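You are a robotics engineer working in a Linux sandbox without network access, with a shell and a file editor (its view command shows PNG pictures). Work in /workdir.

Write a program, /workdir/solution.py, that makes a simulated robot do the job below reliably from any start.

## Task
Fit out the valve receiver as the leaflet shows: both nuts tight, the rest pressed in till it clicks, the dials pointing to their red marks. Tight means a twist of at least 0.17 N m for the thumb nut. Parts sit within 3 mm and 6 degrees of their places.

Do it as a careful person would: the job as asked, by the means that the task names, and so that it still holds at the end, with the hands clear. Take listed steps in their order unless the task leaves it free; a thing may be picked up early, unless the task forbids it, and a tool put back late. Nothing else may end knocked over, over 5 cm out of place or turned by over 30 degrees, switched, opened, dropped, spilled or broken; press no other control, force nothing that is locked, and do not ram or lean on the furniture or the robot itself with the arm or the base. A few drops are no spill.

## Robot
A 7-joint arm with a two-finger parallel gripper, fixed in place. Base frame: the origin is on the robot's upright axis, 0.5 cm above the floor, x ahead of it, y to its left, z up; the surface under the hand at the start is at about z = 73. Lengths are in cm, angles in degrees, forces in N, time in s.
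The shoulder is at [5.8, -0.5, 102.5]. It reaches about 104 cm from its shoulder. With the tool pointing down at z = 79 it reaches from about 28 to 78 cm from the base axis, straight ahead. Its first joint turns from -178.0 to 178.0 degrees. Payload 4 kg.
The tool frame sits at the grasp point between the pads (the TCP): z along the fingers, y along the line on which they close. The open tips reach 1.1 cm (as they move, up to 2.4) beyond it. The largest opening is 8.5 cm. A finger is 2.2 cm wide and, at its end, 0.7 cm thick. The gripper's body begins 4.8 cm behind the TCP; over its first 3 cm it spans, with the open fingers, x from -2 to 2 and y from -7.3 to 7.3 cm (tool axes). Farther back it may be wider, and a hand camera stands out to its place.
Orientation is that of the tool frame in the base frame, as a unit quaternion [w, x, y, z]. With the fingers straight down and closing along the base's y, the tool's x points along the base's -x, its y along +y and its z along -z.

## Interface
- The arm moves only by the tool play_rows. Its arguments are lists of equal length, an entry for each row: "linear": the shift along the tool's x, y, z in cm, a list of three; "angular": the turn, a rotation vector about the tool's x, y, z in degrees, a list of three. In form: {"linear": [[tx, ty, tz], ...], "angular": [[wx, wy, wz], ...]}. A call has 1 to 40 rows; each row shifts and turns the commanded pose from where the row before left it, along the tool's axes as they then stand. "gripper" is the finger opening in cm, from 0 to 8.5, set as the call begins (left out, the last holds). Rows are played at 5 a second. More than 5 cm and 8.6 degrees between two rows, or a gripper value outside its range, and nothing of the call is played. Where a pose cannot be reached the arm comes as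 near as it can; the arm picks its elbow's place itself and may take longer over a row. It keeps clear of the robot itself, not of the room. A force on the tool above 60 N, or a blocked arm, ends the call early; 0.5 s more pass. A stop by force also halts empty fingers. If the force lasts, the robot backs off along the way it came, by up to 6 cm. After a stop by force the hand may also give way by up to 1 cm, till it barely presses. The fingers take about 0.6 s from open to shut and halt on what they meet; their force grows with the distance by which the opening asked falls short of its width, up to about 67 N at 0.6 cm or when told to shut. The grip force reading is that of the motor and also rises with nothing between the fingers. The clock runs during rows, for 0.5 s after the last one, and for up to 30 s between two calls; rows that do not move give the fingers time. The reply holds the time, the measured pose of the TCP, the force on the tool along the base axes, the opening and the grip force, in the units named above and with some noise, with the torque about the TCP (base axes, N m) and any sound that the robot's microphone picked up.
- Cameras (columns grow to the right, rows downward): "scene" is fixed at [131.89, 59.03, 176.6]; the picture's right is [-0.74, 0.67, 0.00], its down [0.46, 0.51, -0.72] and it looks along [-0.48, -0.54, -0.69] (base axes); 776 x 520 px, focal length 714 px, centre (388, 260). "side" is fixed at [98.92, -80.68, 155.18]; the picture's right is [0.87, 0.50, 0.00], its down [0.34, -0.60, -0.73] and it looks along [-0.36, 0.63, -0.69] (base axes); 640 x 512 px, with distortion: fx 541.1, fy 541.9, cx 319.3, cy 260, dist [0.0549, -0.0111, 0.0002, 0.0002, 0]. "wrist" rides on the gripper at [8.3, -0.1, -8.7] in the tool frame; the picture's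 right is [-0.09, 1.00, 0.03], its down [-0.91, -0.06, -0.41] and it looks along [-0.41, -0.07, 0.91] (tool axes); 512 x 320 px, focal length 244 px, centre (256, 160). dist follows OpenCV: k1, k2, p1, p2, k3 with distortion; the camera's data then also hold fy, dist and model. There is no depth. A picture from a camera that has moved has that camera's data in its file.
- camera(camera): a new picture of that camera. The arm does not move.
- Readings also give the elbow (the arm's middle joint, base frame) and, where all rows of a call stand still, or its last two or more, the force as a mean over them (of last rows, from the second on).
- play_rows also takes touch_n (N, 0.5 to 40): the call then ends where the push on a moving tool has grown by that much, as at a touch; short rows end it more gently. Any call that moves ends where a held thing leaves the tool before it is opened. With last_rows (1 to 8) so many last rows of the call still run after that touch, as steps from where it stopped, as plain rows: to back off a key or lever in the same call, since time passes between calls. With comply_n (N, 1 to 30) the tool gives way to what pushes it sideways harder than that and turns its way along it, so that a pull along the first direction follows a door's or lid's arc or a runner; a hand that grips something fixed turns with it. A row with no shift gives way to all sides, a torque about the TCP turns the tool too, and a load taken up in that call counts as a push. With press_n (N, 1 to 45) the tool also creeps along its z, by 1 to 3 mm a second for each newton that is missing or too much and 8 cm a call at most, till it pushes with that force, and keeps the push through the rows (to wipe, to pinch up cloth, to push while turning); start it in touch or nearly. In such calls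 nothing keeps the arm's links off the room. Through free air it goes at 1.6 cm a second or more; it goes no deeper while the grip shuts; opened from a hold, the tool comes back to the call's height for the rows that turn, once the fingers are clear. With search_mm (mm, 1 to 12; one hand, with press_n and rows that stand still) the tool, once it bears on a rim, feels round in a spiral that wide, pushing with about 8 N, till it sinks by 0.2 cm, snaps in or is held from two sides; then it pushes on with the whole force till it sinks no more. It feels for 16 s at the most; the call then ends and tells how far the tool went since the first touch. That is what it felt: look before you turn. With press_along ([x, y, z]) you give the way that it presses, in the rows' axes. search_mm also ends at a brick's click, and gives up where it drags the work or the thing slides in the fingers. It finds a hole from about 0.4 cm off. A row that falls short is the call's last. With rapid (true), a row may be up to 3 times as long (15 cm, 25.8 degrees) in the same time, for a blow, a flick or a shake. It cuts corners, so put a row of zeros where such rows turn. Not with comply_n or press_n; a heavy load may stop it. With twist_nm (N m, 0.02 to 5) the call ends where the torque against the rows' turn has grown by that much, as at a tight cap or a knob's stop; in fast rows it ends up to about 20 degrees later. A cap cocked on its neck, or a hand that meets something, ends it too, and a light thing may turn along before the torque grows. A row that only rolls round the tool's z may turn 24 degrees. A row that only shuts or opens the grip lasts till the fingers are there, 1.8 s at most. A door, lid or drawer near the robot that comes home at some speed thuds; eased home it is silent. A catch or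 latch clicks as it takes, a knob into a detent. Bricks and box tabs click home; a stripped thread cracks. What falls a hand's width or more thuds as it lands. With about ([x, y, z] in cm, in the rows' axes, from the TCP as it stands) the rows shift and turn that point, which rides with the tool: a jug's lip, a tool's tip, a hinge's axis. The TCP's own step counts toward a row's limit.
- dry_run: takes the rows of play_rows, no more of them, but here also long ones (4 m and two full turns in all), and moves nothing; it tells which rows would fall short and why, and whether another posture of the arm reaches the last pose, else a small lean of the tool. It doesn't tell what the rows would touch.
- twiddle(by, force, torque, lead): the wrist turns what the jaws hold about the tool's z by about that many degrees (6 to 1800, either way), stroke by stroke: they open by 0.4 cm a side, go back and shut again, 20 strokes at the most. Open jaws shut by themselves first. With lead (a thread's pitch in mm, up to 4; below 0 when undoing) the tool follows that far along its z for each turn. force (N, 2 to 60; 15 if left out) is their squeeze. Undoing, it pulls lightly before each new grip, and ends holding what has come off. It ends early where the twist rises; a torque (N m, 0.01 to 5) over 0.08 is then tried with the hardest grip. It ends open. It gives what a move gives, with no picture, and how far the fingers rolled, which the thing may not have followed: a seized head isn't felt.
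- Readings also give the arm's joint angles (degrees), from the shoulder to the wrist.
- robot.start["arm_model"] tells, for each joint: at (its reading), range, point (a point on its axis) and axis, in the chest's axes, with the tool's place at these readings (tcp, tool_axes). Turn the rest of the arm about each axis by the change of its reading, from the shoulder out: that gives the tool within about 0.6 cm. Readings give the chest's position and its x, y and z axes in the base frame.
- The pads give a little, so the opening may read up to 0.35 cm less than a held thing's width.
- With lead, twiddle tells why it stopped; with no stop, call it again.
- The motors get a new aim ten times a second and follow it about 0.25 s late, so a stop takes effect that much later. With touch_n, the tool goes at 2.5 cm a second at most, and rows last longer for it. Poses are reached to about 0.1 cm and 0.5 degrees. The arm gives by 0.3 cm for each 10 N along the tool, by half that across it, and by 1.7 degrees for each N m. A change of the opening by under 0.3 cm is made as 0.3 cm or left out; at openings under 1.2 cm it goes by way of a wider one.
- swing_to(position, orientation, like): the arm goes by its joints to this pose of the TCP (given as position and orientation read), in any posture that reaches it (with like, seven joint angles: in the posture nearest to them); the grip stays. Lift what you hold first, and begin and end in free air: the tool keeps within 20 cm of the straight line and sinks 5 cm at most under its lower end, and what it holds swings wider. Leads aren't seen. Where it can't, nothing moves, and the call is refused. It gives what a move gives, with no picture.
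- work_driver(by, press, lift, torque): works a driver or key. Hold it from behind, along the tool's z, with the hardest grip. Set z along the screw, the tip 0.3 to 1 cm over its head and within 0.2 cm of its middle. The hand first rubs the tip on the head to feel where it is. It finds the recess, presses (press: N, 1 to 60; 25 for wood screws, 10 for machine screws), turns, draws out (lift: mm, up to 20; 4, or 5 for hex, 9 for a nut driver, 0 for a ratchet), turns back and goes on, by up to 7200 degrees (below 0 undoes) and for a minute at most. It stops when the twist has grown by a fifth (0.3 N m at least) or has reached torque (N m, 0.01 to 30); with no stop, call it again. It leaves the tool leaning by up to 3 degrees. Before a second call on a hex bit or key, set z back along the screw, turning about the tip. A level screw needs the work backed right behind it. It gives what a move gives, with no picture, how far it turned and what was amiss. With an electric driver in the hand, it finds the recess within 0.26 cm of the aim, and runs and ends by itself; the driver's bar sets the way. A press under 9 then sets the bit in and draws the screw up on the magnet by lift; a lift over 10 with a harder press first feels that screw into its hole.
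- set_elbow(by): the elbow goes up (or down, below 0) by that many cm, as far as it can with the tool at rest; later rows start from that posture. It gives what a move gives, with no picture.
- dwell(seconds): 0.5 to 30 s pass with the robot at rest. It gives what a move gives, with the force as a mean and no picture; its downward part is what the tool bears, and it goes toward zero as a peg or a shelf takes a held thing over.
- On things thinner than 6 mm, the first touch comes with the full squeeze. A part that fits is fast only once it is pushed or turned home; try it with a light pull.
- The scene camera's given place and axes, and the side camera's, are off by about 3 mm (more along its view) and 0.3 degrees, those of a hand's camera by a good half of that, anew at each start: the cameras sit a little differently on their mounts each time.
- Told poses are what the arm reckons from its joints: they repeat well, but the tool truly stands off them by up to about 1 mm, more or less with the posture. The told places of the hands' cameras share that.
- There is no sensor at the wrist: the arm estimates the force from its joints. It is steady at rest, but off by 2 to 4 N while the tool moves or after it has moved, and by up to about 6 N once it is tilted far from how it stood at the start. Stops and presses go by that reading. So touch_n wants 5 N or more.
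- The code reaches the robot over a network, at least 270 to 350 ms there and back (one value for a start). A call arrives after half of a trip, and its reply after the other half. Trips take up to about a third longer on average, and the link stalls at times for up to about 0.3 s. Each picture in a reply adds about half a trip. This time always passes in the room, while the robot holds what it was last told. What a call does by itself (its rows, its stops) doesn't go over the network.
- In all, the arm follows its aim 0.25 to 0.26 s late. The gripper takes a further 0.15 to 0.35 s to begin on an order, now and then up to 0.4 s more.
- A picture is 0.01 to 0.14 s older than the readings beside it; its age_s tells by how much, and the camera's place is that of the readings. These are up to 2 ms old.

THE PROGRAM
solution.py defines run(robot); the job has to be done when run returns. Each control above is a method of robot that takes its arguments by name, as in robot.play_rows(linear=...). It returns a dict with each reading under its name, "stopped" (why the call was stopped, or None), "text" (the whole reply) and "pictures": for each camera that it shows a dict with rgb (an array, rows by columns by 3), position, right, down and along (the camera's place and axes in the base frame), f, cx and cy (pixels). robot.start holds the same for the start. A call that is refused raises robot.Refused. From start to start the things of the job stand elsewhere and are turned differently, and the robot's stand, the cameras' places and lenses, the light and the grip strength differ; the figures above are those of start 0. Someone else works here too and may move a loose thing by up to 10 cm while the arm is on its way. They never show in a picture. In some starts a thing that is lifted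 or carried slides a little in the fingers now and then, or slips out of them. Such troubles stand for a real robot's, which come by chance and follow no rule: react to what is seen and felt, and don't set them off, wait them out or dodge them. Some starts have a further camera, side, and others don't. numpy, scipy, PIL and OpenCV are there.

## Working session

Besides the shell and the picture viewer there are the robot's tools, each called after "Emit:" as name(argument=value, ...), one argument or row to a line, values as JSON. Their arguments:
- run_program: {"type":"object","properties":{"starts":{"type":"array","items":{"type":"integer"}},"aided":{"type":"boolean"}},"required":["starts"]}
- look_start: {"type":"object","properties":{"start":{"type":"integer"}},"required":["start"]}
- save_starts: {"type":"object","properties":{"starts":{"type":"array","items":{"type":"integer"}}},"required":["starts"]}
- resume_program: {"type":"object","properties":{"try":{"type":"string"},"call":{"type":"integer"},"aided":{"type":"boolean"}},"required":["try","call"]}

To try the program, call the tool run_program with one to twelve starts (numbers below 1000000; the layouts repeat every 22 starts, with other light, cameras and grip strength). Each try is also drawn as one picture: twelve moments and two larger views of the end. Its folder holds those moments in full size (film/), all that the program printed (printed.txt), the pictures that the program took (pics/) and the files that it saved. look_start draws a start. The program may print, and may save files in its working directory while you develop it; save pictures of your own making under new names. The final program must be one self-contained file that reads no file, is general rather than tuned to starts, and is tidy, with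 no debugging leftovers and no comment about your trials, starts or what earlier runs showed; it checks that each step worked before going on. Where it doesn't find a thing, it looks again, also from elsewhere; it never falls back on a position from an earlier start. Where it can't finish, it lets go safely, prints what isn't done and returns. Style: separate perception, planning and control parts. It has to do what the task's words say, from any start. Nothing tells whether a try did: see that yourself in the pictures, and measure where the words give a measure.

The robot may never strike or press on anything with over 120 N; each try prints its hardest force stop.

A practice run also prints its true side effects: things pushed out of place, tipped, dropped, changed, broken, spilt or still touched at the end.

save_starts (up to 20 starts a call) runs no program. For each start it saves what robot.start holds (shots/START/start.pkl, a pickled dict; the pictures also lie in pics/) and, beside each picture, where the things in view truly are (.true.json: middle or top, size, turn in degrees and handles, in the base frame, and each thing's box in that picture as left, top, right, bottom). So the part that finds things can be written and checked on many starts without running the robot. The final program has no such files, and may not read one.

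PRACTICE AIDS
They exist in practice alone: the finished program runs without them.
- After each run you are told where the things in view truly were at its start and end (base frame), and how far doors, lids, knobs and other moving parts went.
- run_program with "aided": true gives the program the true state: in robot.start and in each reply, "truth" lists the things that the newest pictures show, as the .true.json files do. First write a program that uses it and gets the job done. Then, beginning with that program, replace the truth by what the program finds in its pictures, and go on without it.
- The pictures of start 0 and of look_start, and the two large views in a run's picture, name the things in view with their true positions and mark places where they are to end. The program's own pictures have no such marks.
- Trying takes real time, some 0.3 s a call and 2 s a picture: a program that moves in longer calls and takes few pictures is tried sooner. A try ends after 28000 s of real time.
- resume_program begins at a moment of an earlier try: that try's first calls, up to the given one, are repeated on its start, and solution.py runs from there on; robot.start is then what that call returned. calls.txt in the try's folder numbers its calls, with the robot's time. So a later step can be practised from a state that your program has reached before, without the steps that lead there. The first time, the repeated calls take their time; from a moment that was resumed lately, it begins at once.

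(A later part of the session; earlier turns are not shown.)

```bash
cd /workdir && cat src/30_vision.py
```

```text
# ======================================================================================
# Perception: pictures, and the fitting of shapes to them
# ======================================================================================


@dataclass
class Mount:
    """The wrist camera's pose in the tool frame, as told and as calibrated."""
    told: Pose
    true: Pose


class View:
    """One picture together with the pose of its camera."""

    def __init__(self, picture, mount=None, opening=None):
        axes = Rotation.from_matrix(np.c_[picture["right"], picture["down"], picture["along"]])
        self.camera = Pose(axes.as_matrix(), picture["position"])
        self.opening = opening
        if mount:
            self.tool = self.camera @ mount.told.inverse
            self.camera = self.tool @ mount.true
        self.rgb = np.ascontiguousarray(picture["rgb"], np.uint8)
        self.focal = picture["f"]
        self.centre = np.array([picture["cx"], picture["cy"]]) - 0.5
        self.size = np.array(self.rgb.shape[1::-1])
        self.votes = {}

    def from_tool(self):
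        """The same picture with the tool frame as its world."""
        view = copy(self)
        view.camera, view.tool = self.tool.inverse @ self.camera, Pose()
        return view

    def project(self, points):
        local = self.camera.inverse(points)
        return self.centre + self.focal * local[..., :2] / np.maximum(local[..., 2:], 1.0)

    def on_plane(self, pixels, height):
        """Where the rays through these pixels meet a level plane."""
        rays = np.c_[(pixels - self.centre) / self.focal, np.ones(len(pixels))] @ self.camera.R.T
        return self.camera.t + rays * (height - self.camera.t[2]) / np.minimum(rays[:, 2:], -1e-3)

    def shows(self, points, border=3):
        """Whether points lie in the picture and not behind the fingers."""
        pixels = self.project(points)
        shown = ((pixels >= border) & (pixels < self.size - 1 - border)).all(-1)
        if self.opening is not None:
            between = np.abs(self.tool.inverse(points)[..., 1]) < self.opening / 2 - 0.1
            column, row = np.moveaxis(np.clip(pixels, 0, self.size - 1).astype(int), -1, 0)
            shown &= between | ~self.finger_mask[row, column]
        return shown

    def shadow(self, clouds):
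        """The pixels covered by the convex hulls of these clouds of points."""
        mask = np.zeros(self.rgb.shape[:2], np.uint8)
        for cloud in clouds:
            if (self.camera.inverse(cloud)[:, 2] > 1).any():
                cv2.fillConvexPoly(mask, cv2.convexHull(self.project(cloud).astype(np.int32)), 1)
        return mask

    @cached_property
    def finger_mask(self):
        blocks = [] if self.opening is None else finger_blocks(self.opening)
        return cv2.dilate(self.shadow(self.tool(corners(block)) for block in blocks), np.ones((7, 7))) > 0

    def uncovered(self, bodies, within=None):
        """Which cells of a map of votes show neither these placed shapes nor the fingers."""
        free = (self.shadow(pose(cloud) for shape, pose in bodies for cloud in shape.hulls) == 0) & ~self.finger_mask
        return np.pad(free if within is None else free & (self.shadow([within]) > 0), 1)

    @cached_property
    def tones(self):
        """Lightness and two colour differences, scaled so that equal steps are equally telling."""
        red, green, blue = np.moveaxis((self.rgb.astype(np.float32) / 255 + 0.02) ** 0.75, -1, 0)
        tones = np.dstack([(red + green + blue) / 3, red - green, 0.7 * ((red + green) / 2 - blue)])
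        return cv2.GaussianBlur(tones, (0, 0), 0.6)

    @cached_property
    def hsv(self):
        return cv2.split(cv2.cvtColor(cv2.GaussianBlur(self.rgb, (0, 0), 0.7), cv2.COLOR_RGB2HSV_FULL))

    @cached_property
    def table(self):
        """For each pixel, from 0 to 100, whether it has the wood colour that rules the picture's middle."""
        hue, saturation, value = (channel.astype(np.float32) for channel in self.hsv)
        chroma = np.dstack(cv2.polarToCart(saturation, hue * np.float32(np.pi / 128)))
        row, column = np.nonzero(cv2.erode(self.likeness("table") * ~self.finger_mask, np.ones((15, 15))) > 0.5)
        if len(row) < 4000:
            return np.zeros(hue.shape, np.uint8)
        pick = even_picks(np.exp(-0.5 * (norm(np.c_[column, row] - self.centre) / 80) ** 2), 2000)
        samples, bright = chroma[row[pick], column[pick]], value[row[pick], column[pick]]
        near = norm(samples - np.median(samples, 0)) < 40
        for _ in range(4):
            distance = norm(samples - samples[near].mean(0))
            near = distance <= max(20, np.percentile(distance, 20))
        whiten = np.linalg.cholesky(np.linalg.inv(np.cov(samples[near].T) + 16 * np.eye(2))).astype(np.float32)
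        alike = np.clip(2.2 - norm((chroma - samples[near].mean(0)) @ whiten) / 2, 0, 1)
        return (100 * alike * np.interp(value / np.median(bright[near]), [0.3, 0.55, 1.15, 1.4], [0, 1, 1, 0])).astype(np.uint8)

    @cached_property
    def edge_votes(self):
        """For eight directions and each pixel, from 0 to 100, whether an edge runs that way close by."""
        across, down = (cv2.Sobel(self.tones, -1, *order, scale=1 / 8) for order in ((1, 0), (0, 1)))
        xx, yy, xy = dot(across, across), dot(down, down), dot(across, down)
        votes = []
        for angle in np.arange(8) * np.pi / 4:
            bias = float(np.cos(angle)) * (yy - xx) / 2 - float(np.sin(angle)) * xy
            strength = np.maximum(np.sqrt(np.abs((xx + yy) / 2 + bias)) - np.sqrt(np.abs((xx + yy) / 2 - bias)) - 0.006, 0)
            clarity = cv2.GaussianBlur(100 * strength / (strength + 0.03), (0, 0), 0.7)
            votes.append(np.pad(np.where(self.finger_mask, 0, clarity).astype(np.uint8), 1))
        return np.array(votes)

    def likeness(self, material):
        """For each pixel, from 0 to 1, whether it has this material's colour."""
        steps, best = np.arange(256, dtype=np.float32), 0
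        for hue, saturation, value in COLOURS[material]:
            beyond = [(np.abs(wrap(steps * 360 / 256 - sum(hue) / 2)) - (hue[1] - hue[0]) / 2) / 8]
            beyond += [np.maximum(low - steps / 255, steps / 255 - high) / 0.12 for low, high in (saturation, value)]
            h, s, v = (cv2.LUT(channel, np.clip(1 - excess, 0, 1)) for channel, excess in zip(self.hsv, beyond))
            best = np.maximum(best, h * s * v)
        return best

    def vote(self, material):
        """For each pixel, from -100 to 100, whether it speaks for this material; 0 where nothing is seen."""
        if material not in self.votes:
            vote = cv2.GaussianBlur(self.likeness(material) * (200 - self.table * np.float32(1.2)) - 100, (0, 0), 0.8)
            self.votes[material] = np.pad(np.where(self.finger_mask, 0, vote).astype(np.int8), 1)
        return self.votes[material]

    def cells(self, pixels):
        """The rows and columns of pixels in a map of votes."""
        return tuple(np.clip(pixels[..., k] + 1.5, 0, self.size[k] + 1).astype(int) for k in (1, 0))

    def nearest_edges(self, pixels, normals, reach):
        """Along each normal, the distance to the most likely edge and how clear it is (0 to 1)."""
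        step = max(0.5, reach / 6)
        offsets = np.arange(-14, 15) * step
        lines = pixels[:, None] + normals[:, None] * offsets[:, None]
        aside = normals[:, None, ::-1] * [0.6, -0.6]
        one, other = (cv2.remap(self.tones, (lines + shift).astype(np.float32), None, cv2.INTER_CUBIC,
                                borderMode=cv2.BORDER_REPLICATE) for shift in (aside, -aside))
        middle = (one + other) / 2
        slope = norm(middle[:, 2:] - middle[:, :-2]) / min(2 * step, 2.0)
        skew = norm(one - other)[:, 2:-2] / 1.2
        before, here, after = slope[:, :-2], slope[:, 1:-1], slope[:, 2:]
        strength = np.maximum(here - 1.5 * skew - 0.002, 0) * ((here >= before) & (here > after))
        clarity = strength / (strength + 0.02)
        best = np.argmax(clarity * np.exp(-0.5 * (offsets[2:-2] / reach) ** 2), 1)
        pick = np.arange(len(best)), best
        bend = np.minimum(before[pick] + after[pick] - 2 * here[pick], -1e-9)
        return offsets[best + 2] + step * np.clip((before[pick] - after[pick]) / (2 * bend), -1, 1), clarity[pick]


class Tracing:
    """The edges of a shape that one view should show, and their match with the picture."""

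    def __init__(self, shape, pose, view, screens=()):
        points, spans, materials, crease = shape.outline(pose.inverse(view.camera.t))
        keep = view.shows(pose(points))
        for screen, placed in screens:
            keep &= ~screen.hides(placed.inverse(pose(points)), placed.inverse(view.camera.t))
        self.view, self.points, self.spans = view, points[keep], spans[keep]
        self.materials, self.share = materials[keep], keep.sum() / (len(keep) + 1e-9)
        self.trust = np.where(crease[keep], 0.4, 1.0)

    def match(self, pose, reach):
        """Pixel distances to the picture's edges, their change with a shift, lengths and clarity."""
        view, placed = self.view, pose(self.points)
        pixels = view.project(placed)
        along = view.project(pose(self.points + self.spans)) - pixels
        normals = unit(along)[:, ::-1] * [-1, 1]
        misses, clarity = view.nearest_edges(pixels, normals, reach)
        local = view.camera.inverse(placed)
        inward = -dot(normals, local[:, :2]) / local[:, 2]
        rates = np.c_[normals, inward] @ view.camera.R.T * view.focal / local[:, 2:]
        return misses, rates, np.minimum(norm(along), 6) * self.trust, clarity

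    def evidence(self, pose):
        """How much more of the outline lies on edges than chance gives, relative to its rim's length."""
        misses, _, lengths, clarity = self.match(pose, 1.5)
        pixels = self.view.project(pose(self.points))
        crowding = np.maximum(1 - norm(pixels[:, None] - pixels) / 3, 0) @ lengths / np.maximum(lengths, 3)
        rim = cv2.arcLength(cv2.convexHull(pixels.astype(np.float32)), True)
        return lengths / np.maximum(crowding, 1) @ (clarity / (1 + (misses / 1.2) ** 2) ** 2 - 0.2) / (rim + 5)

    def contrast(self, pose):
        """From -1 to 1, how well each material's colour ends where its outline does."""
        pixels = self.view.project(pose(self.points))
        along = self.view.project(pose(self.points + self.spans)) - pixels
        outward, total = unit(along)[:, ::-1] * [-2, 2], 0.0
        lengths = norm(along) * (self.trust == 1) * (self.materials != "hole")
        for material in set(self.materials) - {"hole"}:
            vote, own = self.view.vote(material), self.materials == material
            inner, outer = (vote[self.view.cells(pixels[own] + side * outward[own])] / 200 for side in (-1, 1))
            total += lengths[own] @ (inner - outer)
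        return total / (lengths.sum() + 5)


@dataclass
class Fit:
    """A fitted pose, the share of edges that the pictures bear out, and what stays uncertain."""
    pose: Pose
    support: float
    doubt: np.ndarray
    growth: float


def fit_edges(shape, pose, views, doubt, reaches=(5, 4, 3, 2, 1.5, 1.2), screens=(), frame=None):
    """Moves a shape until its edges lie on those in the views.

    doubt is how far the given pose may be off: shifts along and turns about the axes of frame
    (the shape's own if left out) and, if given, its relative size. reaches are search widths in pixels.
    """
    frame = frame or Pose(pose.R, pose(shape.middle))
    prior = np.diag(np.r_[doubt, 1e-5][:7] ** -2.0)
    moved, information, support = np.zeros(7), prior, 0.0
    for reach in reaches:
        tracings = [t for t in (Tracing(shape, pose, view, screens) for view in views) if len(t.points)]
        if not tracings:
            break
        grown = Pose(pose.R * (1 + moved[6]), pose.t)
        misses, rates, lengths, clarity = map(np.concatenate, zip(*(t.match(grown, reach) for t in tracings)))
        points = grown(np.vstack([t.points for t in tracings]))
        slopes = np.c_[rates @ frame.R, np.radians(np.cross(points - frame.t, rates) @ frame.R),
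                       dot(rates, points - pose.t)]
        step = np.zeros(7)
        for width in np.geomspace(1.5 * reach, max(0.4 * reach, 0.8), 5):
            agreement = clarity / (1 + ((misses - slopes @ step) / width) ** 2) ** 2
            weighted = slopes.T * (lengths * agreement / width ** 2)
            information = weighted @ slopes + prior
            step = np.linalg.solve(information, weighted @ misses - prior @ moved)
        moved += step
        pose = pose.turned(turn(frame.R @ step[3:6]), frame.t).shifted(frame.R @ step[:3])
        frame = frame.shifted(frame.R @ step[:3])
        support = lengths @ agreement / (lengths.sum() + 10)
    return Fit(pose, support, np.sqrt(np.diag(np.linalg.inv(information)))[:6], 1 + moved[6])


def rough_scores(shape, rotations, middles, views):
    """How well the views' colours (-1 to 1) and edges (0 to 1) suit a shape, for many placements."""
    points, labels, names = shape.patches
    colours, edges = np.zeros((2, len(middles)))
    for view in views:
        side = np.argmax(np.einsum("kij,ki->kj", rotations, view.camera.t - middles) @ DIRECTIONS.T, 1)
        turned = (np.swapaxes(rotations, 1, 2) @ view.camera.R).astype(np.float32)
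        origins = view.camera.inverse(middles - rotations @ shape.middle).astype(np.float32)
        local = np.concatenate([shape.sketches[side], points[side]], 1) @ turned + origins[:, None]
        pixels = view.centre + view.focal * local[..., :2] / np.maximum(local[..., 2:], 0.1)
        starts, ends, inner = np.split(pixels, [SKETCH, 2 * SKETCH], 1)
        colours += np.array([view.vote(name) for name in names])[(labels[side], *view.cells(inner))].mean(1)
        run = np.rint(np.arctan2(*(ends - starts).T[::-1]).T * 8 / np.pi).astype(int) % 8
        edges += view.edge_votes[(run, *view.cells(starts))].mean(1)
    return np.array([colours, edges]) / 100 / max(len(views), 1)


def fit_roughly(shape, seeds, views, shift, angle, give_up=-1.0):
    """The best score near the seed poses and its pose, by a narrowing random search."""
    random = np.random.default_rng(0)
    rotations, middles = np.array([seed.R for seed in seeds]), np.array([seed(shape.middle) for seed in seeds])
    heights = middles[:, 2]
    for spread, survivors in zip(0.72 ** np.arange(7), (12, 8, 5, 3, 2, 1, 1)):
        brood = max(150 // len(middles), 3)
        parents = np.repeat(np.arange(len(middles)), brood)
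        noise = random.normal(size=(len(parents), 6)) * spread * (np.arange(len(parents)) % brood > 0)[:, None]
        rotations = turn(noise[:, 3:] * angle) @ rotations[parents]
        middles, heights = middles[parents] + noise[:, :3] * shift, heights[parents]
        scores = [0.5, 1] @ rough_scores(shape, rotations, middles, views) - 0.03 * (middles[:, 2] - heights) ** 2
        best = scores.reshape(-1, brood).argmax(1) + np.arange(0, len(parents), brood)
        best = best[np.argsort(-scores[best])[:survivors]]
        rotations, middles, heights = rotations[best], middles[best], heights[best]
        if scores[best[0]] < give_up:
            break
    return scores[best[0]], Pose(rotations[0], middles[0]) @ Pose(t=-shape.middle)


ROLLS = np.arange(-45, 45)


def pin_marks(shape, pose, view):
    """For each of the ROLLS about its axis, by how much a valve's pins cover pixels unlike those round them."""
    def covered(clouds):
        mask = np.zeros((96, 96), np.uint8)
        for cloud in clouds:
            cv2.fillConvexPoly(mask, cv2.convexHull(np.int32(16 * (zoom * view.project(cloud) + offset))), 1, shift=4)
        return mask

    body, *prongs = (solid.rings.reshape(-1, 3) for solid in shape.solids)
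    middle = pose(-0.4 * Z)
    zoom = 24 * view.camera.inverse(middle)[2] / view.focal
    offset = 48 - zoom * view.project(middle)
    tones, shown = (cv2.warpAffine(image, np.c_[zoom * np.eye(2), offset], (96, 96))
                    for image in (view.tones, np.float32(~view.finger_mask)))
    masks = np.array([covered(pose(prong @ R.T) for prong in prongs) for R in turn(np.outer(ROLLS, Z))])
    swept = masks.max(0) * (shown > 0.9)
    if pose.inverse(view.camera.t)[2] > 0:
        swept *= 1 - covered([pose(body)])
    border = cv2.dilate(swept, np.ones((9, 9))) > cv2.dilate(swept, np.ones((5, 5)))
    if swept.sum() < 100:
        return np.zeros(len(ROLLS))
    features = np.dstack([tones, *np.mgrid[:96, :96] * 0.0006])
    distances = cKDTree(features[border]).query(features[swept > 0], [8])[0][:, 0]
    strange = distances / (distances + 0.06)
    votes = np.zeros((96, 96), np.float32)
    votes[swept > 0] = (strange - np.percentile(strange, [15, 85]).mean()) / 100
    return np.max([np.tensordot(masks, np.roll(votes, shift, (0, 1))) - 0.004 * dot(shift, shift)
                   for shift in product(range(-3, 4), repeat=2)], 0)


def fit_roll(shape, pose, views, trust=0.0):
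    """A valve's pose, turned about its axis to where the views show its pins; trust speaks for the given turn."""
    marks = -np.minimum((ROLLS / 15) ** 2, trust + 0.001)
    for view in views:
        marks += pin_marks(shape, fit_edges(shape, pose, [view], [0.1, 0.1, 0.1, 1, 1, 0.001], (2, 1.5, 1.2)).pose, view)
    return pose @ Pose(turn(Z * ROLLS[marks.argmax()]))


def calibrate_mount(told, pictures, opening):
    """The wrist camera's true pose in the tool frame, from where its pictures show the pads."""
    view = View(pictures[0])
    view.camera = told
    view.rgb = np.sqrt(255 * np.mean([picture["rgb"] for picture in pictures], 0))
    pads = Shape(pad_solids(opening))
    fits = [fit_edges(pads, Pose(t=shift), [view], [0.3] * 3 + [0.17] * 3, (6, 5, 4, 3, 2, 1.5, 1),
                      frame=Pose(t=told.t)) for shift in product((-0.2, 0.2), repeat=3)]
    return Mount(told, max(fits, key=lambda fit: fit.support).pose.inverse @ told)
```

```bash
cd /workdir && sed -n 1,260p src/40_perception.py
```

```text
# ======================================================================================
# Perception: the things on the bench
# ======================================================================================

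NOMINAL_TABLE = 73.0
GONE, FOUND, CLEAR = 0.15, 0.35, 0.6


@dataclass(eq=False)
class Part:
    kind: Kind
    shape: Shape
    seat: tuple
    pose: Pose = None
    quality: float = 0.0
    last_seen: np.ndarray = None
    seated: bool = False
    clicked: bool = False
    done: bool = False
    failures: list = field(default_factory=list)    # tool poses at which handling it went wrong

    @property
    def middle(self):
        return self.pose(self.shape.middle)

    @property
    def depth(self):
        return self.kind.depth * self.shape.scale


def level_grid(centre, half, step):
    ticks = [np.arange(-h, h + step / 2, step) for h in np.broadcast_to(half, 2)]
    x, y = np.meshgrid(*ticks, indexing="ij")
    return np.dstack([x, y, 0 * x]) + centre


def vote_map(views, material, grid, known=(), within=None):
    """The vote for a material, from -1 to 1, at each point of a grid. Near views count most, known bodies not at all."""
    total, count = 0.0, 0.0
    for view in views:
        cells = view.cells(view.project(grid))
        weight = view.uncovered(known, within)[cells] * unit(view.camera.t - grid)[..., 2] ** 4
        total = total + view.vote(material)[cells] / 100 * weight
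        count = count + weight
    return (total - 0.02) / (count + 0.02)


def peaks(values, grid, radius):
    """The strengths and grid points of blobs of about this radius."""
    cells = radius / norm((grid[0, 1] - grid[0, 0])[:2])
    blobs = cv2.GaussianBlur(values, (0, 0), 0.5 * cells) - 0.8 * cv2.GaussianBlur(values, (0, 0), 1.5 * cells)
    tops = (blobs >= cv2.dilate(blobs, np.ones((2 * int(cells) + 1,) * 2))) & (blobs > 0.04)
    return list(zip(blobs[tops], grid[tops]))


def strongest(finds, apart, count):
    """The points of the strongest finds, no two closer on the table than apart."""
    points = []
    for _, point in sorted(finds, key=lambda find: -find[0]):
        if len(points) < count and all(norm((point - other)[:2]) > apart for other in points):
            points.append(point)
    return points


def spun(shape, middle, rest=np.eye(3), step=15):
    """Poses of a shape with its middle at a point, turned all the way round."""
    return [Pose(R @ rest, middle) @ Pose(t=-shape.middle) for R in turn(np.outer(np.arange(0, 360, step), Z))]


def spot_board(views):
    """The board's rough pose (either way round) from its colour, or None."""
    grid = level_grid((20, 0, NOMINAL_TABLE + 1.3), 95, 1.0)
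    teal = (vote_map(views, "teal", grid) > 0).astype(np.uint8)
    teal = cv2.morphologyEx(teal, cv2.MORPH_OPEN, np.ones((3, 3)))
    groups = cv2.connectedComponents(cv2.dilate(teal, np.ones((35, 35))))[1] * teal
    if teal.sum() < 250:
        return None
    points = grid[groups == 1 + np.argmax(np.bincount(groups.ravel())[1:])]
    (x, y), (width, depth), angle = cv2.minAreaRect(points[:, :2].astype(np.float32))
    return Pose(turn(Z * (angle + 90 * (width < depth))), (x, y, grid[0, 0, 2]))


def quality(shape, pose, views, screens=()):
    """How well the views bear out a shape at a pose: about 1 for a clear find, about 0 for nothing."""
    total = weight = 0.0
    for view in views:
        tracing = Tracing(shape, pose, view, screens)
        if len(tracing.points) > 5:
            colours = rough_scores(shape, pose.R[None], pose(shape.middle)[None], [view])[0, 0]
            total += tracing.share * (1.2 * tracing.evidence(pose) + 0.3 * colours + 0.4 * tracing.contrast(pose))
            weight += tracing.share
    return total / max(weight + 0.1, 1.0)


@dataclass
class Hold:
    """How a part sits in the hand: its pose and the pinch's middle in the tool frame."""
    pose: Pose
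    contact: np.ndarray
    width: float
    expected: Pose = None


def squeezed(part, hold):
    """The pose in the hand into which the closing pads bring a part; None if they get no firm hold of it."""
    closing, scale = hold.pose.R[1], part.shape.scale
    gaps = [norm(hold.pose(pinch.point * scale) - hold.contact) for pinch in part.kind.pinches]
    lines = [(pinch, side * axis) for pinch, gap in zip(part.kind.pinches, gaps) if gap == min(gaps)
             for axis in pinch.axes or [unit(closing * [1, 1, 0])] for side in (1, -1)]
    pinch, axis = max(lines, key=lambda line: line[1] @ closing)
    if angle_between(axis, closing) > 25 or np.isinf(pinch.cost):
        return None
    pose = hold.pose.turned(turn_onto(hold.pose.R @ axis, Y), hold.contact)
    return pose.shifted(-Y * pose(pinch.point * scale)[1])


def refit_hold(part, hold, view):
    """Measures how a part sits in the hand; returns the quality of the fit and whether the part has slid."""
    def fitted(start, slide, tip):
        along = unit(start.axis * [1, 0, 1] + Z * 1e-6)
        frame = Pose(np.c_[np.cross(Y, along), Y, along], hold.contact)
        doubt = [slide, 0.05, slide, 1.5, tip, 0.01 if part.kind.is_round else 1.5, 0.015]
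        fit = fit_edges(part.shape, start, views, doubt, frame=frame)
        eye = views[0].camera.t
        as_seen = Pose(fit.pose.R, eye + (fit.pose.t - eye) / fit.growth)
        return quality(part.shape, as_seen, views) - 0.002 * angle_between(fit.pose.axis, hold.expected.axis), fit.pose

    views = [view.from_tool()]
    mark, hold.pose = fitted(hold.expected, 0.06, 3)
    sag = unit(-view.tool.R[2] * [1, 0, 1])
    others = [fitted(hold.expected.shifted(sag * slide), 0.08, 3) for slide in (0.4, 0.7, 1.0, 1.4)]
    if mark < CLEAR:
        others += [fitted(hold.expected.turned(turn(Y * tip), hold.contact), 0.08, 5) for tip in (-36, -24, -12, 12, 24, 36)]
    if max(mark, *(other_mark for other_mark, _ in others)) < FOUND:
        others += [fitted(fit_roughly(part.shape, [hold.pose], views, [0.5, 0.05, 0.5], [spread, 25, spread])[1], 0.3, 8)
                   for spread in (2, 15)]
    other_mark, other = max(others, key=first)
    slid = other_mark > max(mark + 0.2, FOUND)
    change = hold.pose @ hold.expected.inverse; far = other @ hold.expected.inverse  #dbg
    log('hold q %.2f' % mark, change(hold.contact) - hold.contact, turn_vector(change.R), 'other %.2f' % other_mark, far(hold.contact) - hold.contact, turn_vector(far.R), 'SLID' * bool(slid))  #dbg
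    if slid:
        mark, hold.pose, hold.expected = other_mark, other, other
    part.pose = view.tool @ hold.pose
    return mark, slid


def follow(shape, pose, views, near, tilt, screens):
    """Fits a large thing that may have been pushed a little, with the most care near a point."""
    def fitted(start, reaches):
        return fit_edges(shape, start, views, [0.2, 0.2, 0.1, tilt, tilt, 0.5], reaches, screens, Pose(t=near))

    fit = fitted(pose, (6, 5, 4, 3, 2, 1.5))
    if fit.support < 0.36:
        starts = [pose.shifted(level(angle) * 0.6) for angle in range(0, 360, 60)]
        starts += [pose.turned(turn(Z * angle), near) for angle in (-12, -8, -4, 4, 8, 12)]
        other = max((fitted(start, (12, 9, 6, 4, 3, 2, 1.5)) for start in starts), key=lambda fit: fit.support)
        if other.support > fit.support + 0.03:
            return other
    return fit


class Bench:
    """Where everything on the table is."""

    def __init__(self):
        self.scale, self.table = 1.0, NOMINAL_TABLE
        self.board = self.cabinet = self.leaflet = None
        self.board_shape = self.holder_shape = self.cabinet_shape = self.table_outline = None
        self.leaflet_shape = Shape(leaflet_solids(), spacing=1.2)
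        self.cloth = np.empty((0, 3))
        self.parts = []
        self.headroom = 28    # how high over the table there may be things that are not yet known

    def place(self, frame, seat):
        return frame @ Pose(turn(Z * seat[3]), np.array(seat[:3]) * self.scale)

    def holders(self, kind):
        """The poses in which a kind of part can stand in the holders on the board."""
        turns = range(0, 360, 90) if kind is HORN else [0]
        return [self.place(self.board, (*seat, angle)) for kinds, seat in HOLDERS if kind in kinds for angle in turns]

    def ground(self, points):
        """The height of the table or the board under each point."""
        on_board = (np.abs(self.board.inverse(points))[..., :2] < self.board_shape.bounds[1, :2]).all(-1)
        return np.where(on_board, self.board.t[2], self.table)

    def safe_ground(self, points):
        return np.full(points.shape[:-1], self.table + self.headroom) if self.headroom else self.ground(points)

    def on_table(self, points):
        sides = ConvexHull(self.table_outline[:, :2]).equations
        return (points[..., :2] @ sides[:, :2].T + sides[:, 2] < 0).all(-1)

    def over_cabinet(self, points, margin=0.0):
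        return (np.abs(self.cabinet.inverse(points))[..., :2] < self.cabinet_shape.bounds[1, :2] + margin).all(-1)

    def screens(self, but=None, near=None):
        """The bodies that may hide something (near a point) from a camera."""
        return [(self.cabinet_shape, self.cabinet), (self.leaflet_shape, self.leaflet)] + [
            (part.shape, part.pose) for part in self.parts if part.pose and part is not but
            and (near is None or 1.0 < norm(part.middle - near) < part.shape.radius + 6)]

    @property
    def lost(self):
        return [part for part in self.parts if not part.pose]

    def neighbours(self, part, gap):
        """The loose parts near a part, the nearest first."""
        gaps = {other: norm(other.middle - part.middle) - other.shape.radius
                for other in self.parts if other is not part and other.pose and not other.seated}
        return sorted((other for other in gaps if gaps[other] < gap), key=gaps.get)

    def obstacles(self, but=None):
        """Points on all that the arm has to keep clear of."""
        bodies = [(self.holder_shape, self.board)] + self.screens(but)
        return np.vstack([pose(shape.cloud) for shape, pose in bodies if pose] + [self.cloth + shift for shift in corners([[-0.4, -0.4, 1], [0.4, 0.4, 1]])[::2]])

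    def find_board(self, views):
        """Finds the board, and with it the table's height and the size of the whole kit."""
        rough = spot_board(views)
        if rough is None:
            return False
        best = None
        for scale, half_turn in product((0.93, 0.97, 1.01), (0, 180)):
            shape = Shape(board_solids(), scale, 0.9)
            pose = rough @ Pose(turn(Z * half_turn))
            for reaches in ((20, 14, 10, 7), (5, 3, 2, 1.5)):
                fit = fit_edges(shape, pose, views, [3, 3, 1, 0.01, 0.01, 3, 0.03], reaches)
                pose, scale = fit.pose, scale * fit.growth
                shape = Shape(board_solids(), scale, 0.9)
            if best is None or fit.support > best[0]:
                best = fit.support, pose, scale
        support, self.board, scale = best
        self.set_scale(scale)
        return support > 0.25

    def set_scale(self, scale):
        self.scale, self.table = scale, self.board.t[2] - 0.8 * scale
        self.board_shape = Shape(board_solids(), self.scale, 0.5)
        self.holder_shape = Shape(board_solids()[1:], self.scale)
        self.cabinet_shape = Shape(cabinet_solids(), self.scale, 0.5)
        shapes = {kind: Shape(kind.solids, self.scale) for step in STEPS for kind, _ in step}
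        self.parts = [Part(kind, shapes[kind], seat) for step in STEPS for kind, seat in step]

    def find_leaflet(self, views):
        """The leaflet stands along the board's edge."""
        beside = self.board @ Pose(t=(0, 13, self.table - self.board.t[2]))
        _, moved = fit_roughly(self.leaflet_shape, [beside], views, [3, 3, 0], [0, 0, 6])
        fits = [fit_edges(self.leaflet_shape, pose, views, [2, 2, 0.01, 0.01, 0.01, 3], (6, 4, 3, 2), frame=pose)
                for pose in (beside, moved)]
        self.leaflet = max(fits, key=lambda fit: fit.support).pose

    def find_cloth(self, views):
        """Points that fill the space where all views show purple cloth."""
        plan = self.board(level_grid((0, 0, 0), (80, 40), 1.5)).reshape(-1, 3)
        plan = plan[vote_map(views, "purple", plan) > -0.2]
        points = np.vstack([plan + Z * height for height in np.arange(0, 12, 1.5)])
        self.cloth = points[vote_map(views, "purple", points) > 0.3] if len(plan) > 20 else points[:0]
```

```bash
cd /workdir && sed -n 261,500p src/40_perception.py
```

```text
    def find_cabinet(self, views):
        """Finds the black panel with the white sockets."""
        def fitted(pose):
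            return fit_edges(shape, pose, seen, [1, 1, 1, 3, 3, 5], (6, 4, 3, 2, 1.5))

        shape = self.cabinet_shape
        grid = level_grid((*self.board.t[:2], self.board.t[2] + 5.4 * self.scale), 55, 1.5)
        black = vote_map(views, "black", grid, [(self.leaflet_shape, self.leaflet)], self.table_outline)
        for point in strongest(peaks(black, grid, 10), 8, 4) + [grid.mean((0, 1))]:
            seen = self.views_of(point, views, [])
            seeds = np.array_split(spun(shape, point + Z * shape.middle[2], step=10), 6)
            best = max((fitted(fit_roughly(shape, group, seen, [3, 3, 0.3], [1, 1, 10])[1]) for group in seeds),
                       key=lambda fit: fit.support)
            best = max((fitted(self.place(best.pose, (slip, 0, 0, angle))) for slip in (-5.5, 0, 5.5) for angle in (0, 180)),
                       key=lambda fit: fit.support)
            fitted_parts = [(part.shape, self.place(best.pose, part.seat)) for part in self.parts if part.seated]
            log('cabinet q', quality(shape, best.pose, seen, fitted_parts))  #dbg
            if quality(shape, best.pose, seen, fitted_parts) > 0.85 - 0.015 * len(fitted_parts):
                self.move_cabinet(best.pose)
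                return True
        return False

    def views_of(self, point, views, screens, count=3):
        """The nearest views that show a point well."""
        around = point + 1.2 * np.array([X, Y, -X, -Y])
        clear = [view for view in views if view.shows(around).all() and not any(
            shape.hides(pose.inverse(point[None] + Z), pose.inverse(view.camera.t))[0] for shape, pose in screens)]
        return sorted(clear, key=lambda view: norm(view.camera.t - point))[:count]

    def floor(self, points):
        return np.where(self.over_cabinet(points), self.cabinet.t[2], self.ground(points))

    def oddness(self, part, pose):
        """A penalty for a pose in which the part would float, sink into the bench or stand on edge."""
        points = pose(part.shape.vertices)
        clearance = (points[:, 2] - (self.floor if self.over_cabinet(points).all() else self.ground)(points)).min()
        ups = [R[2] for R in turn(np.array([0 * Z, *part.kind.rests]))]
        if part.kind.period == 180:
            lean = min(angle_between(np.abs(pose.R[2]), np.abs(up)) for up in ups)
        else:
            lean = min(abs(angle_between(pose.axis, Z) - angle_between(up, Z)) for up in ups)
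        return max(0.8 * (-0.3 - clearance), 0.3 * (clearance - 0.6), 0) + min((lean / 80) ** 2, 0.15)

    def resting(self, part, cue):
        """The ways in which a part may rest on level ground with one material's middle over the origin."""
        points, labels, names = part.shape.patches
        key = points[labels == names.index(cue)].mean(0)
        return [Pose(rest, -rest @ key - Z * ((part.shape.vertices - key) @ rest[2]).min())
                for rest in turn(np.array([0 * Z, *part.kind.rests]))], key

    def fitted(self, part, pose, views, screens=(), reaches=(3, 2, 1.5), tilt=5):
        """The (quality, pose) of a part after its edges are fitted."""
        pose = fit_edges(part.shape, pose, views, [0.3] * 3 + [tilt, tilt, 5], reaches, screens,
                         Pose(t=pose(part.shape.middle))).pose
        return quality(part.shape, pose, views, screens) - self.oddness(part, pose), pose

    def sharpen(self, part, pose, views, screens):
        """The best (quality, pose) among a pose, tipped versions of it and those that look much the same.

        A pose in which the part stands or lies flat is taken if it is nearly as good.
        """
        def best_of(poses, tilt=5):
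            return max((self.fitted(part, pose, views, screens, (4, 3, 2, 1.5, 1.2), tilt) for pose in poses), key=first)

        body = part.shape.solids[0].bounds.mean(0)
        _, pose = best_of([pose] + [pose.turned(turn(level(a) * 14), pose(body)) for a in (0, 120, 240)])
        twins = [pose @ Pose().turned(turn(vector), body) for vector in part.kind.twins]
        if len(twins) > 3:
            twins.sort(key=lambda twin: -quality(part.shape, twin, views))
        mark, pose = best_of([pose] + twins[:3])
        up = max((pose.R @ axis for axis in ([Z, Y, -Y] if part.kind.period == 180 else [Z])), key=lambda axis: axis[2])
        if angle_between(up, Z) < 25:
            flat_mark, flat = best_of([pose.turned(turn_onto(up, Z), pose(body))], 0.01)
            if flat_mark > mark - 0.05:
                return max(mark, flat_mark), flat
        return mark, pose

    def tumbled(self, part, middle, views, screens):
        """The best (quality, pose) of a part near a point, however it is turned."""
        seeds = [Pose(R, middle) @ Pose(t=-part.shape.middle) for R in Rotation.random(1200, 0).as_matrix()]
        poses = [fit_roughly(part.shape, group, views, [0.15 * part.shape.radius] * 3, [12] * 3)[1]
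                 for group in np.array_split(seeds, 60)]
        finds = sorted((self.fitted(part, pose, views, screens) for pose in poses), key=first)
        return max((self.sharpen(part, pose, views, screens) for _, pose in finds[-4:]), key=first)

    def candidates(self, part, views, cue, point):
        """The (quality, pose, views) of a part for each way in which it may rest at a point."""
        seen = self.views_of(point, views, self.screens(part, point))
        for rest in self.resting(part, cue)[0] if seen else []:
            seeds = [Pose(R, (*point[:2], self.floor(point))) @ rest for R in turn(np.outer(range(0, 360, 10), Z))]
            score, pose = fit_roughly(part.shape, seeds, seen, np.array([0.2, 0.2, 0.1]) * part.shape.radius,
                                      [7, 7, 15], give_up=0.05)
            if score > 0.2:
                yield *self.fitted(part, pose, seen), seen

    def in_holders(self, part, views, centre, radius):
        """The (quality, pose, views) of a part for each holder near a point in which it may stand."""
        for pose in self.holders(part.kind):
            middle = pose(part.shape.middle)
            if norm((middle - centre)[:2]) < radius and (seen := self.views_of(middle, views, self.screens(part, middle))):
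                yield *self.fitted(part, pose, seen), seen

    def is_free(self, part, pose):
        """Whether a part could be at a pose without being inside something else."""
        points = pose(part.shape.skin(0.5)[0])
        return not any(shape.holds(placed.inverse(points), margin).mean() > 0.3 for shape, placed, margin in [
            (self.holder_shape, self.board, 0.15), *[(*body, 0.3) for body in self.screens(part)]])

    def places(self, part, cue, views, grid, count):
        """Where over a grid of points, on the table or on the cabinet, one of the part's materials shows."""
        x, y, _ = np.moveaxis(self.leaflet.inverse(grid), -1, 0)
        on_cabinet = grid[0, 0, 2] > self.table + 3
        open_table = (self.over_cabinet(grid) == on_cabinet) & ((np.abs(x) > 21) | (y < 0.5)) & (
            cv2.blur(vote_map(views, "purple", grid + Z), (5, 5)) < -0.2)
        rests, key = self.resting(part, cue)
        known = self.screens()[int(on_cabinet):] + [(self.holder_shape, self.board)] * (cue in ("amber", "brass", "yellow"))
        finds = []
        for height in {round(rest(key)[2] + 0.5 + extra) for rest, extra in [(rests[0], 1), *product(rests, [0])]}:
            votes = np.maximum(vote_map(views, cue, grid + Z * height, known, self.table_outline), -0.2) + 0.2
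            finds += peaks(votes * open_table, grid + Z * height, min(0.55 * part.shape.radius, 2.2))
        return strongest(finds, 1.5, count)

    def find_parts(self, parts, views, centre, half, on_cabinet=False):
        """Looks for these parts round a point, the large ones first and the clearest finds first."""
        height = self.cabinet.t[2] - 0.4 if on_cabinet else self.table + 0.4
        grid = Pose(self.board.R, (*centre[:2], height))(level_grid((0, 0, 0), half, 0.5))
        for part in parts:
            part.pose, part.quality = None, 0.0
        tried = {}
        for size, needed in ((3.5, CLEAR), (2.5, CLEAR), (0, CLEAR), (2.5, FOUND), (0, FOUND)):
            wanted = [part for part in parts if part.pose is None and part.shape.radius > size * self.scale]
            finds = []
            for kind, part in {part.kind: part for part in wanted}.items():
                finds += [(kind, *find) for find in self.in_holders(part, views, centre, norm(np.ones(2) * half))]
                for cue in kind.cues:
                    for point in self.places(part, cue, views, grid, 4 if needed == CLEAR else 12):
                        if (kind, cue, *point) not in tried:
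                            tried[kind, cue, *point] = list(self.candidates(part, views, cue, point))
                        finds += [(kind, *find) for find in tried[kind, cue, *point]]
            for kind, mark, pose, seen in sorted(finds, key=lambda find: -find[1]):
                part = next((part for part in wanted if part.kind is kind and part.pose is None), None)
                if part and mark > needed - 0.15 and self.is_free(part, pose):
                    mark, pose = self.sharpen(part, pose, seen, self.screens(part, pose(part.shape.middle)))
                    if mark > needed:
                        part.pose, part.quality = pose, mark

    def find_table(self, views):
        """The outline of the wood round the board."""
        grid = Pose(self.board.R, (*self.board.t[:2], self.table))(level_grid((0, 0, 0), (70, 45), 1.0))
        wood = sum(np.pad(view.table / 50 - 1, 1)[view.cells(view.project(grid))] * view.shows(grid) for view in views)
        beside_board = (np.abs(self.board.inverse(grid))[..., :2] < self.board_shape.bounds[1, :2] + 5).all(-1)
        areas = cv2.connectedComponents(cv2.morphologyEx(((wood > 0) | beside_board).astype(np.uint8),
                                                         cv2.MORPH_OPEN, np.ones((3, 3))))[1]
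        inside = grid[areas == areas[70, 45]]
        self.table_outline = inside[ConvexHull(inside[:, :2]).vertices]

    def find_fixtures(self, views):
        """Finds all but the parts."""
        if not self.find_board(views):
            return False
        self.find_table(views)
        self.find_leaflet(views)
        self.find_cloth(views)
        if not self.find_cabinet(views):
            return False
        self.headroom = 14
        return True

    def refit(self, part, views):
        """Finds a part anew in close views of the place where it was, and its neighbours with it."""
        part.last_seen = middle = part.middle
        board = follow(self.board_shape, self.board, views, middle, 0.001, self.screens())
        if board.support > 0.2:
            self.board, self.table = board.pose, board.pose.t[2] - 0.8 * self.scale
        for other in self.neighbours(part, 6):
            screens = self.screens(other, other.middle)
            if len(self.views_of(other.middle, views, screens)) > 1:
                other.last_seen = other.middle
                other.quality, pose = self.sharpen(other, other.pose, views, screens)
                log('neighbour', other.kind.name, '%.2f' % other.quality)  #dbg
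                other.pose = pose if other.quality > GONE else None
        mark, pose = self.sharpen(part, part.pose, views, self.screens(part, middle))
        self.find_parts([part], views, middle, 4 if mark > CLEAR else 14, self.over_cabinet(middle))
        log('refit %.2f search %.2f' % (mark, part.quality), 'board z %.2f support %.2f' % (self.board.t[2], board.support))  #dbg
        if mark > max(part.quality, FOUND):
            part.pose, part.quality = pose, mark
        if part.quality < 0.9:
            mark, pose = self.tumbled(part, part.middle if part.pose else middle, views, self.screens(part, middle))
            log('tumbled %.2f' % mark)  #dbg
            if mark > max(part.quality + 0.03, FOUND) and self.is_free(part, pose):
                part.pose, part.quality = pose, mark
        self.find_parts([other for other in self.lost if other is not part], views, middle, 12)
        if part.pose and part.kind in VALVES:
            holder = min(self.holders(part.kind), key=lambda holder: norm(part.pose.t - holder.t))
            standing = norm(part.pose.t - holder.t) < 0.5 and part.pose.axis[2] > 0.98
            upright = Pose(turn_onto(Z, part.pose.axis) @ holder.R, part.pose.t)
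            part.pose = upright if standing else fit_roll(part.shape, part.pose, views)

    def refit_cabinet(self, views, near):
        """Measures the cabinet anew, with the most care near a point; False if the views show that it is not there."""
        screens = [(part.shape, part.pose) for part in self.parts if part.pose and self.over_cabinet(part.middle, 3)]
        if max(Tracing(self.cabinet_shape, self.cabinet, view, screens).share for view in views) < 0.25:
            log('cabinet unseen')  #dbg
            return True
        fit = follow(self.cabinet_shape, self.cabinet, views, near, 0.2, screens)
        change = fit.pose @ self.cabinet.inverse  #dbg
        log('cabinet', change(near) - near, turn_vector(change.R), 'support %.2f' % fit.support)  #dbg
        if fit.support > 0.2:
            self.move_cabinet(fit.pose)
        return fit.support > 0.2

    def seat(self, part):
        return self.place(self.cabinet, part.seat)

    def misfit(self, part):
        """A part's pose relative to its seat."""
        return self.seat(part).inverse @ part.pose

    def is_in_seat(self, part):
        misfit = self.misfit(part)
        return norm(misfit.t[:2]) < 0.3 and abs(misfit.t[2]) < 0.75 * part.depth and angle_between(misfit.axis, Z) < 10

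    def move_cabinet(self, pose):
        self.cabinet = pose
        for part in self.parts:
            if part.seated:
                part.pose = self.place(pose, part.seat)
```

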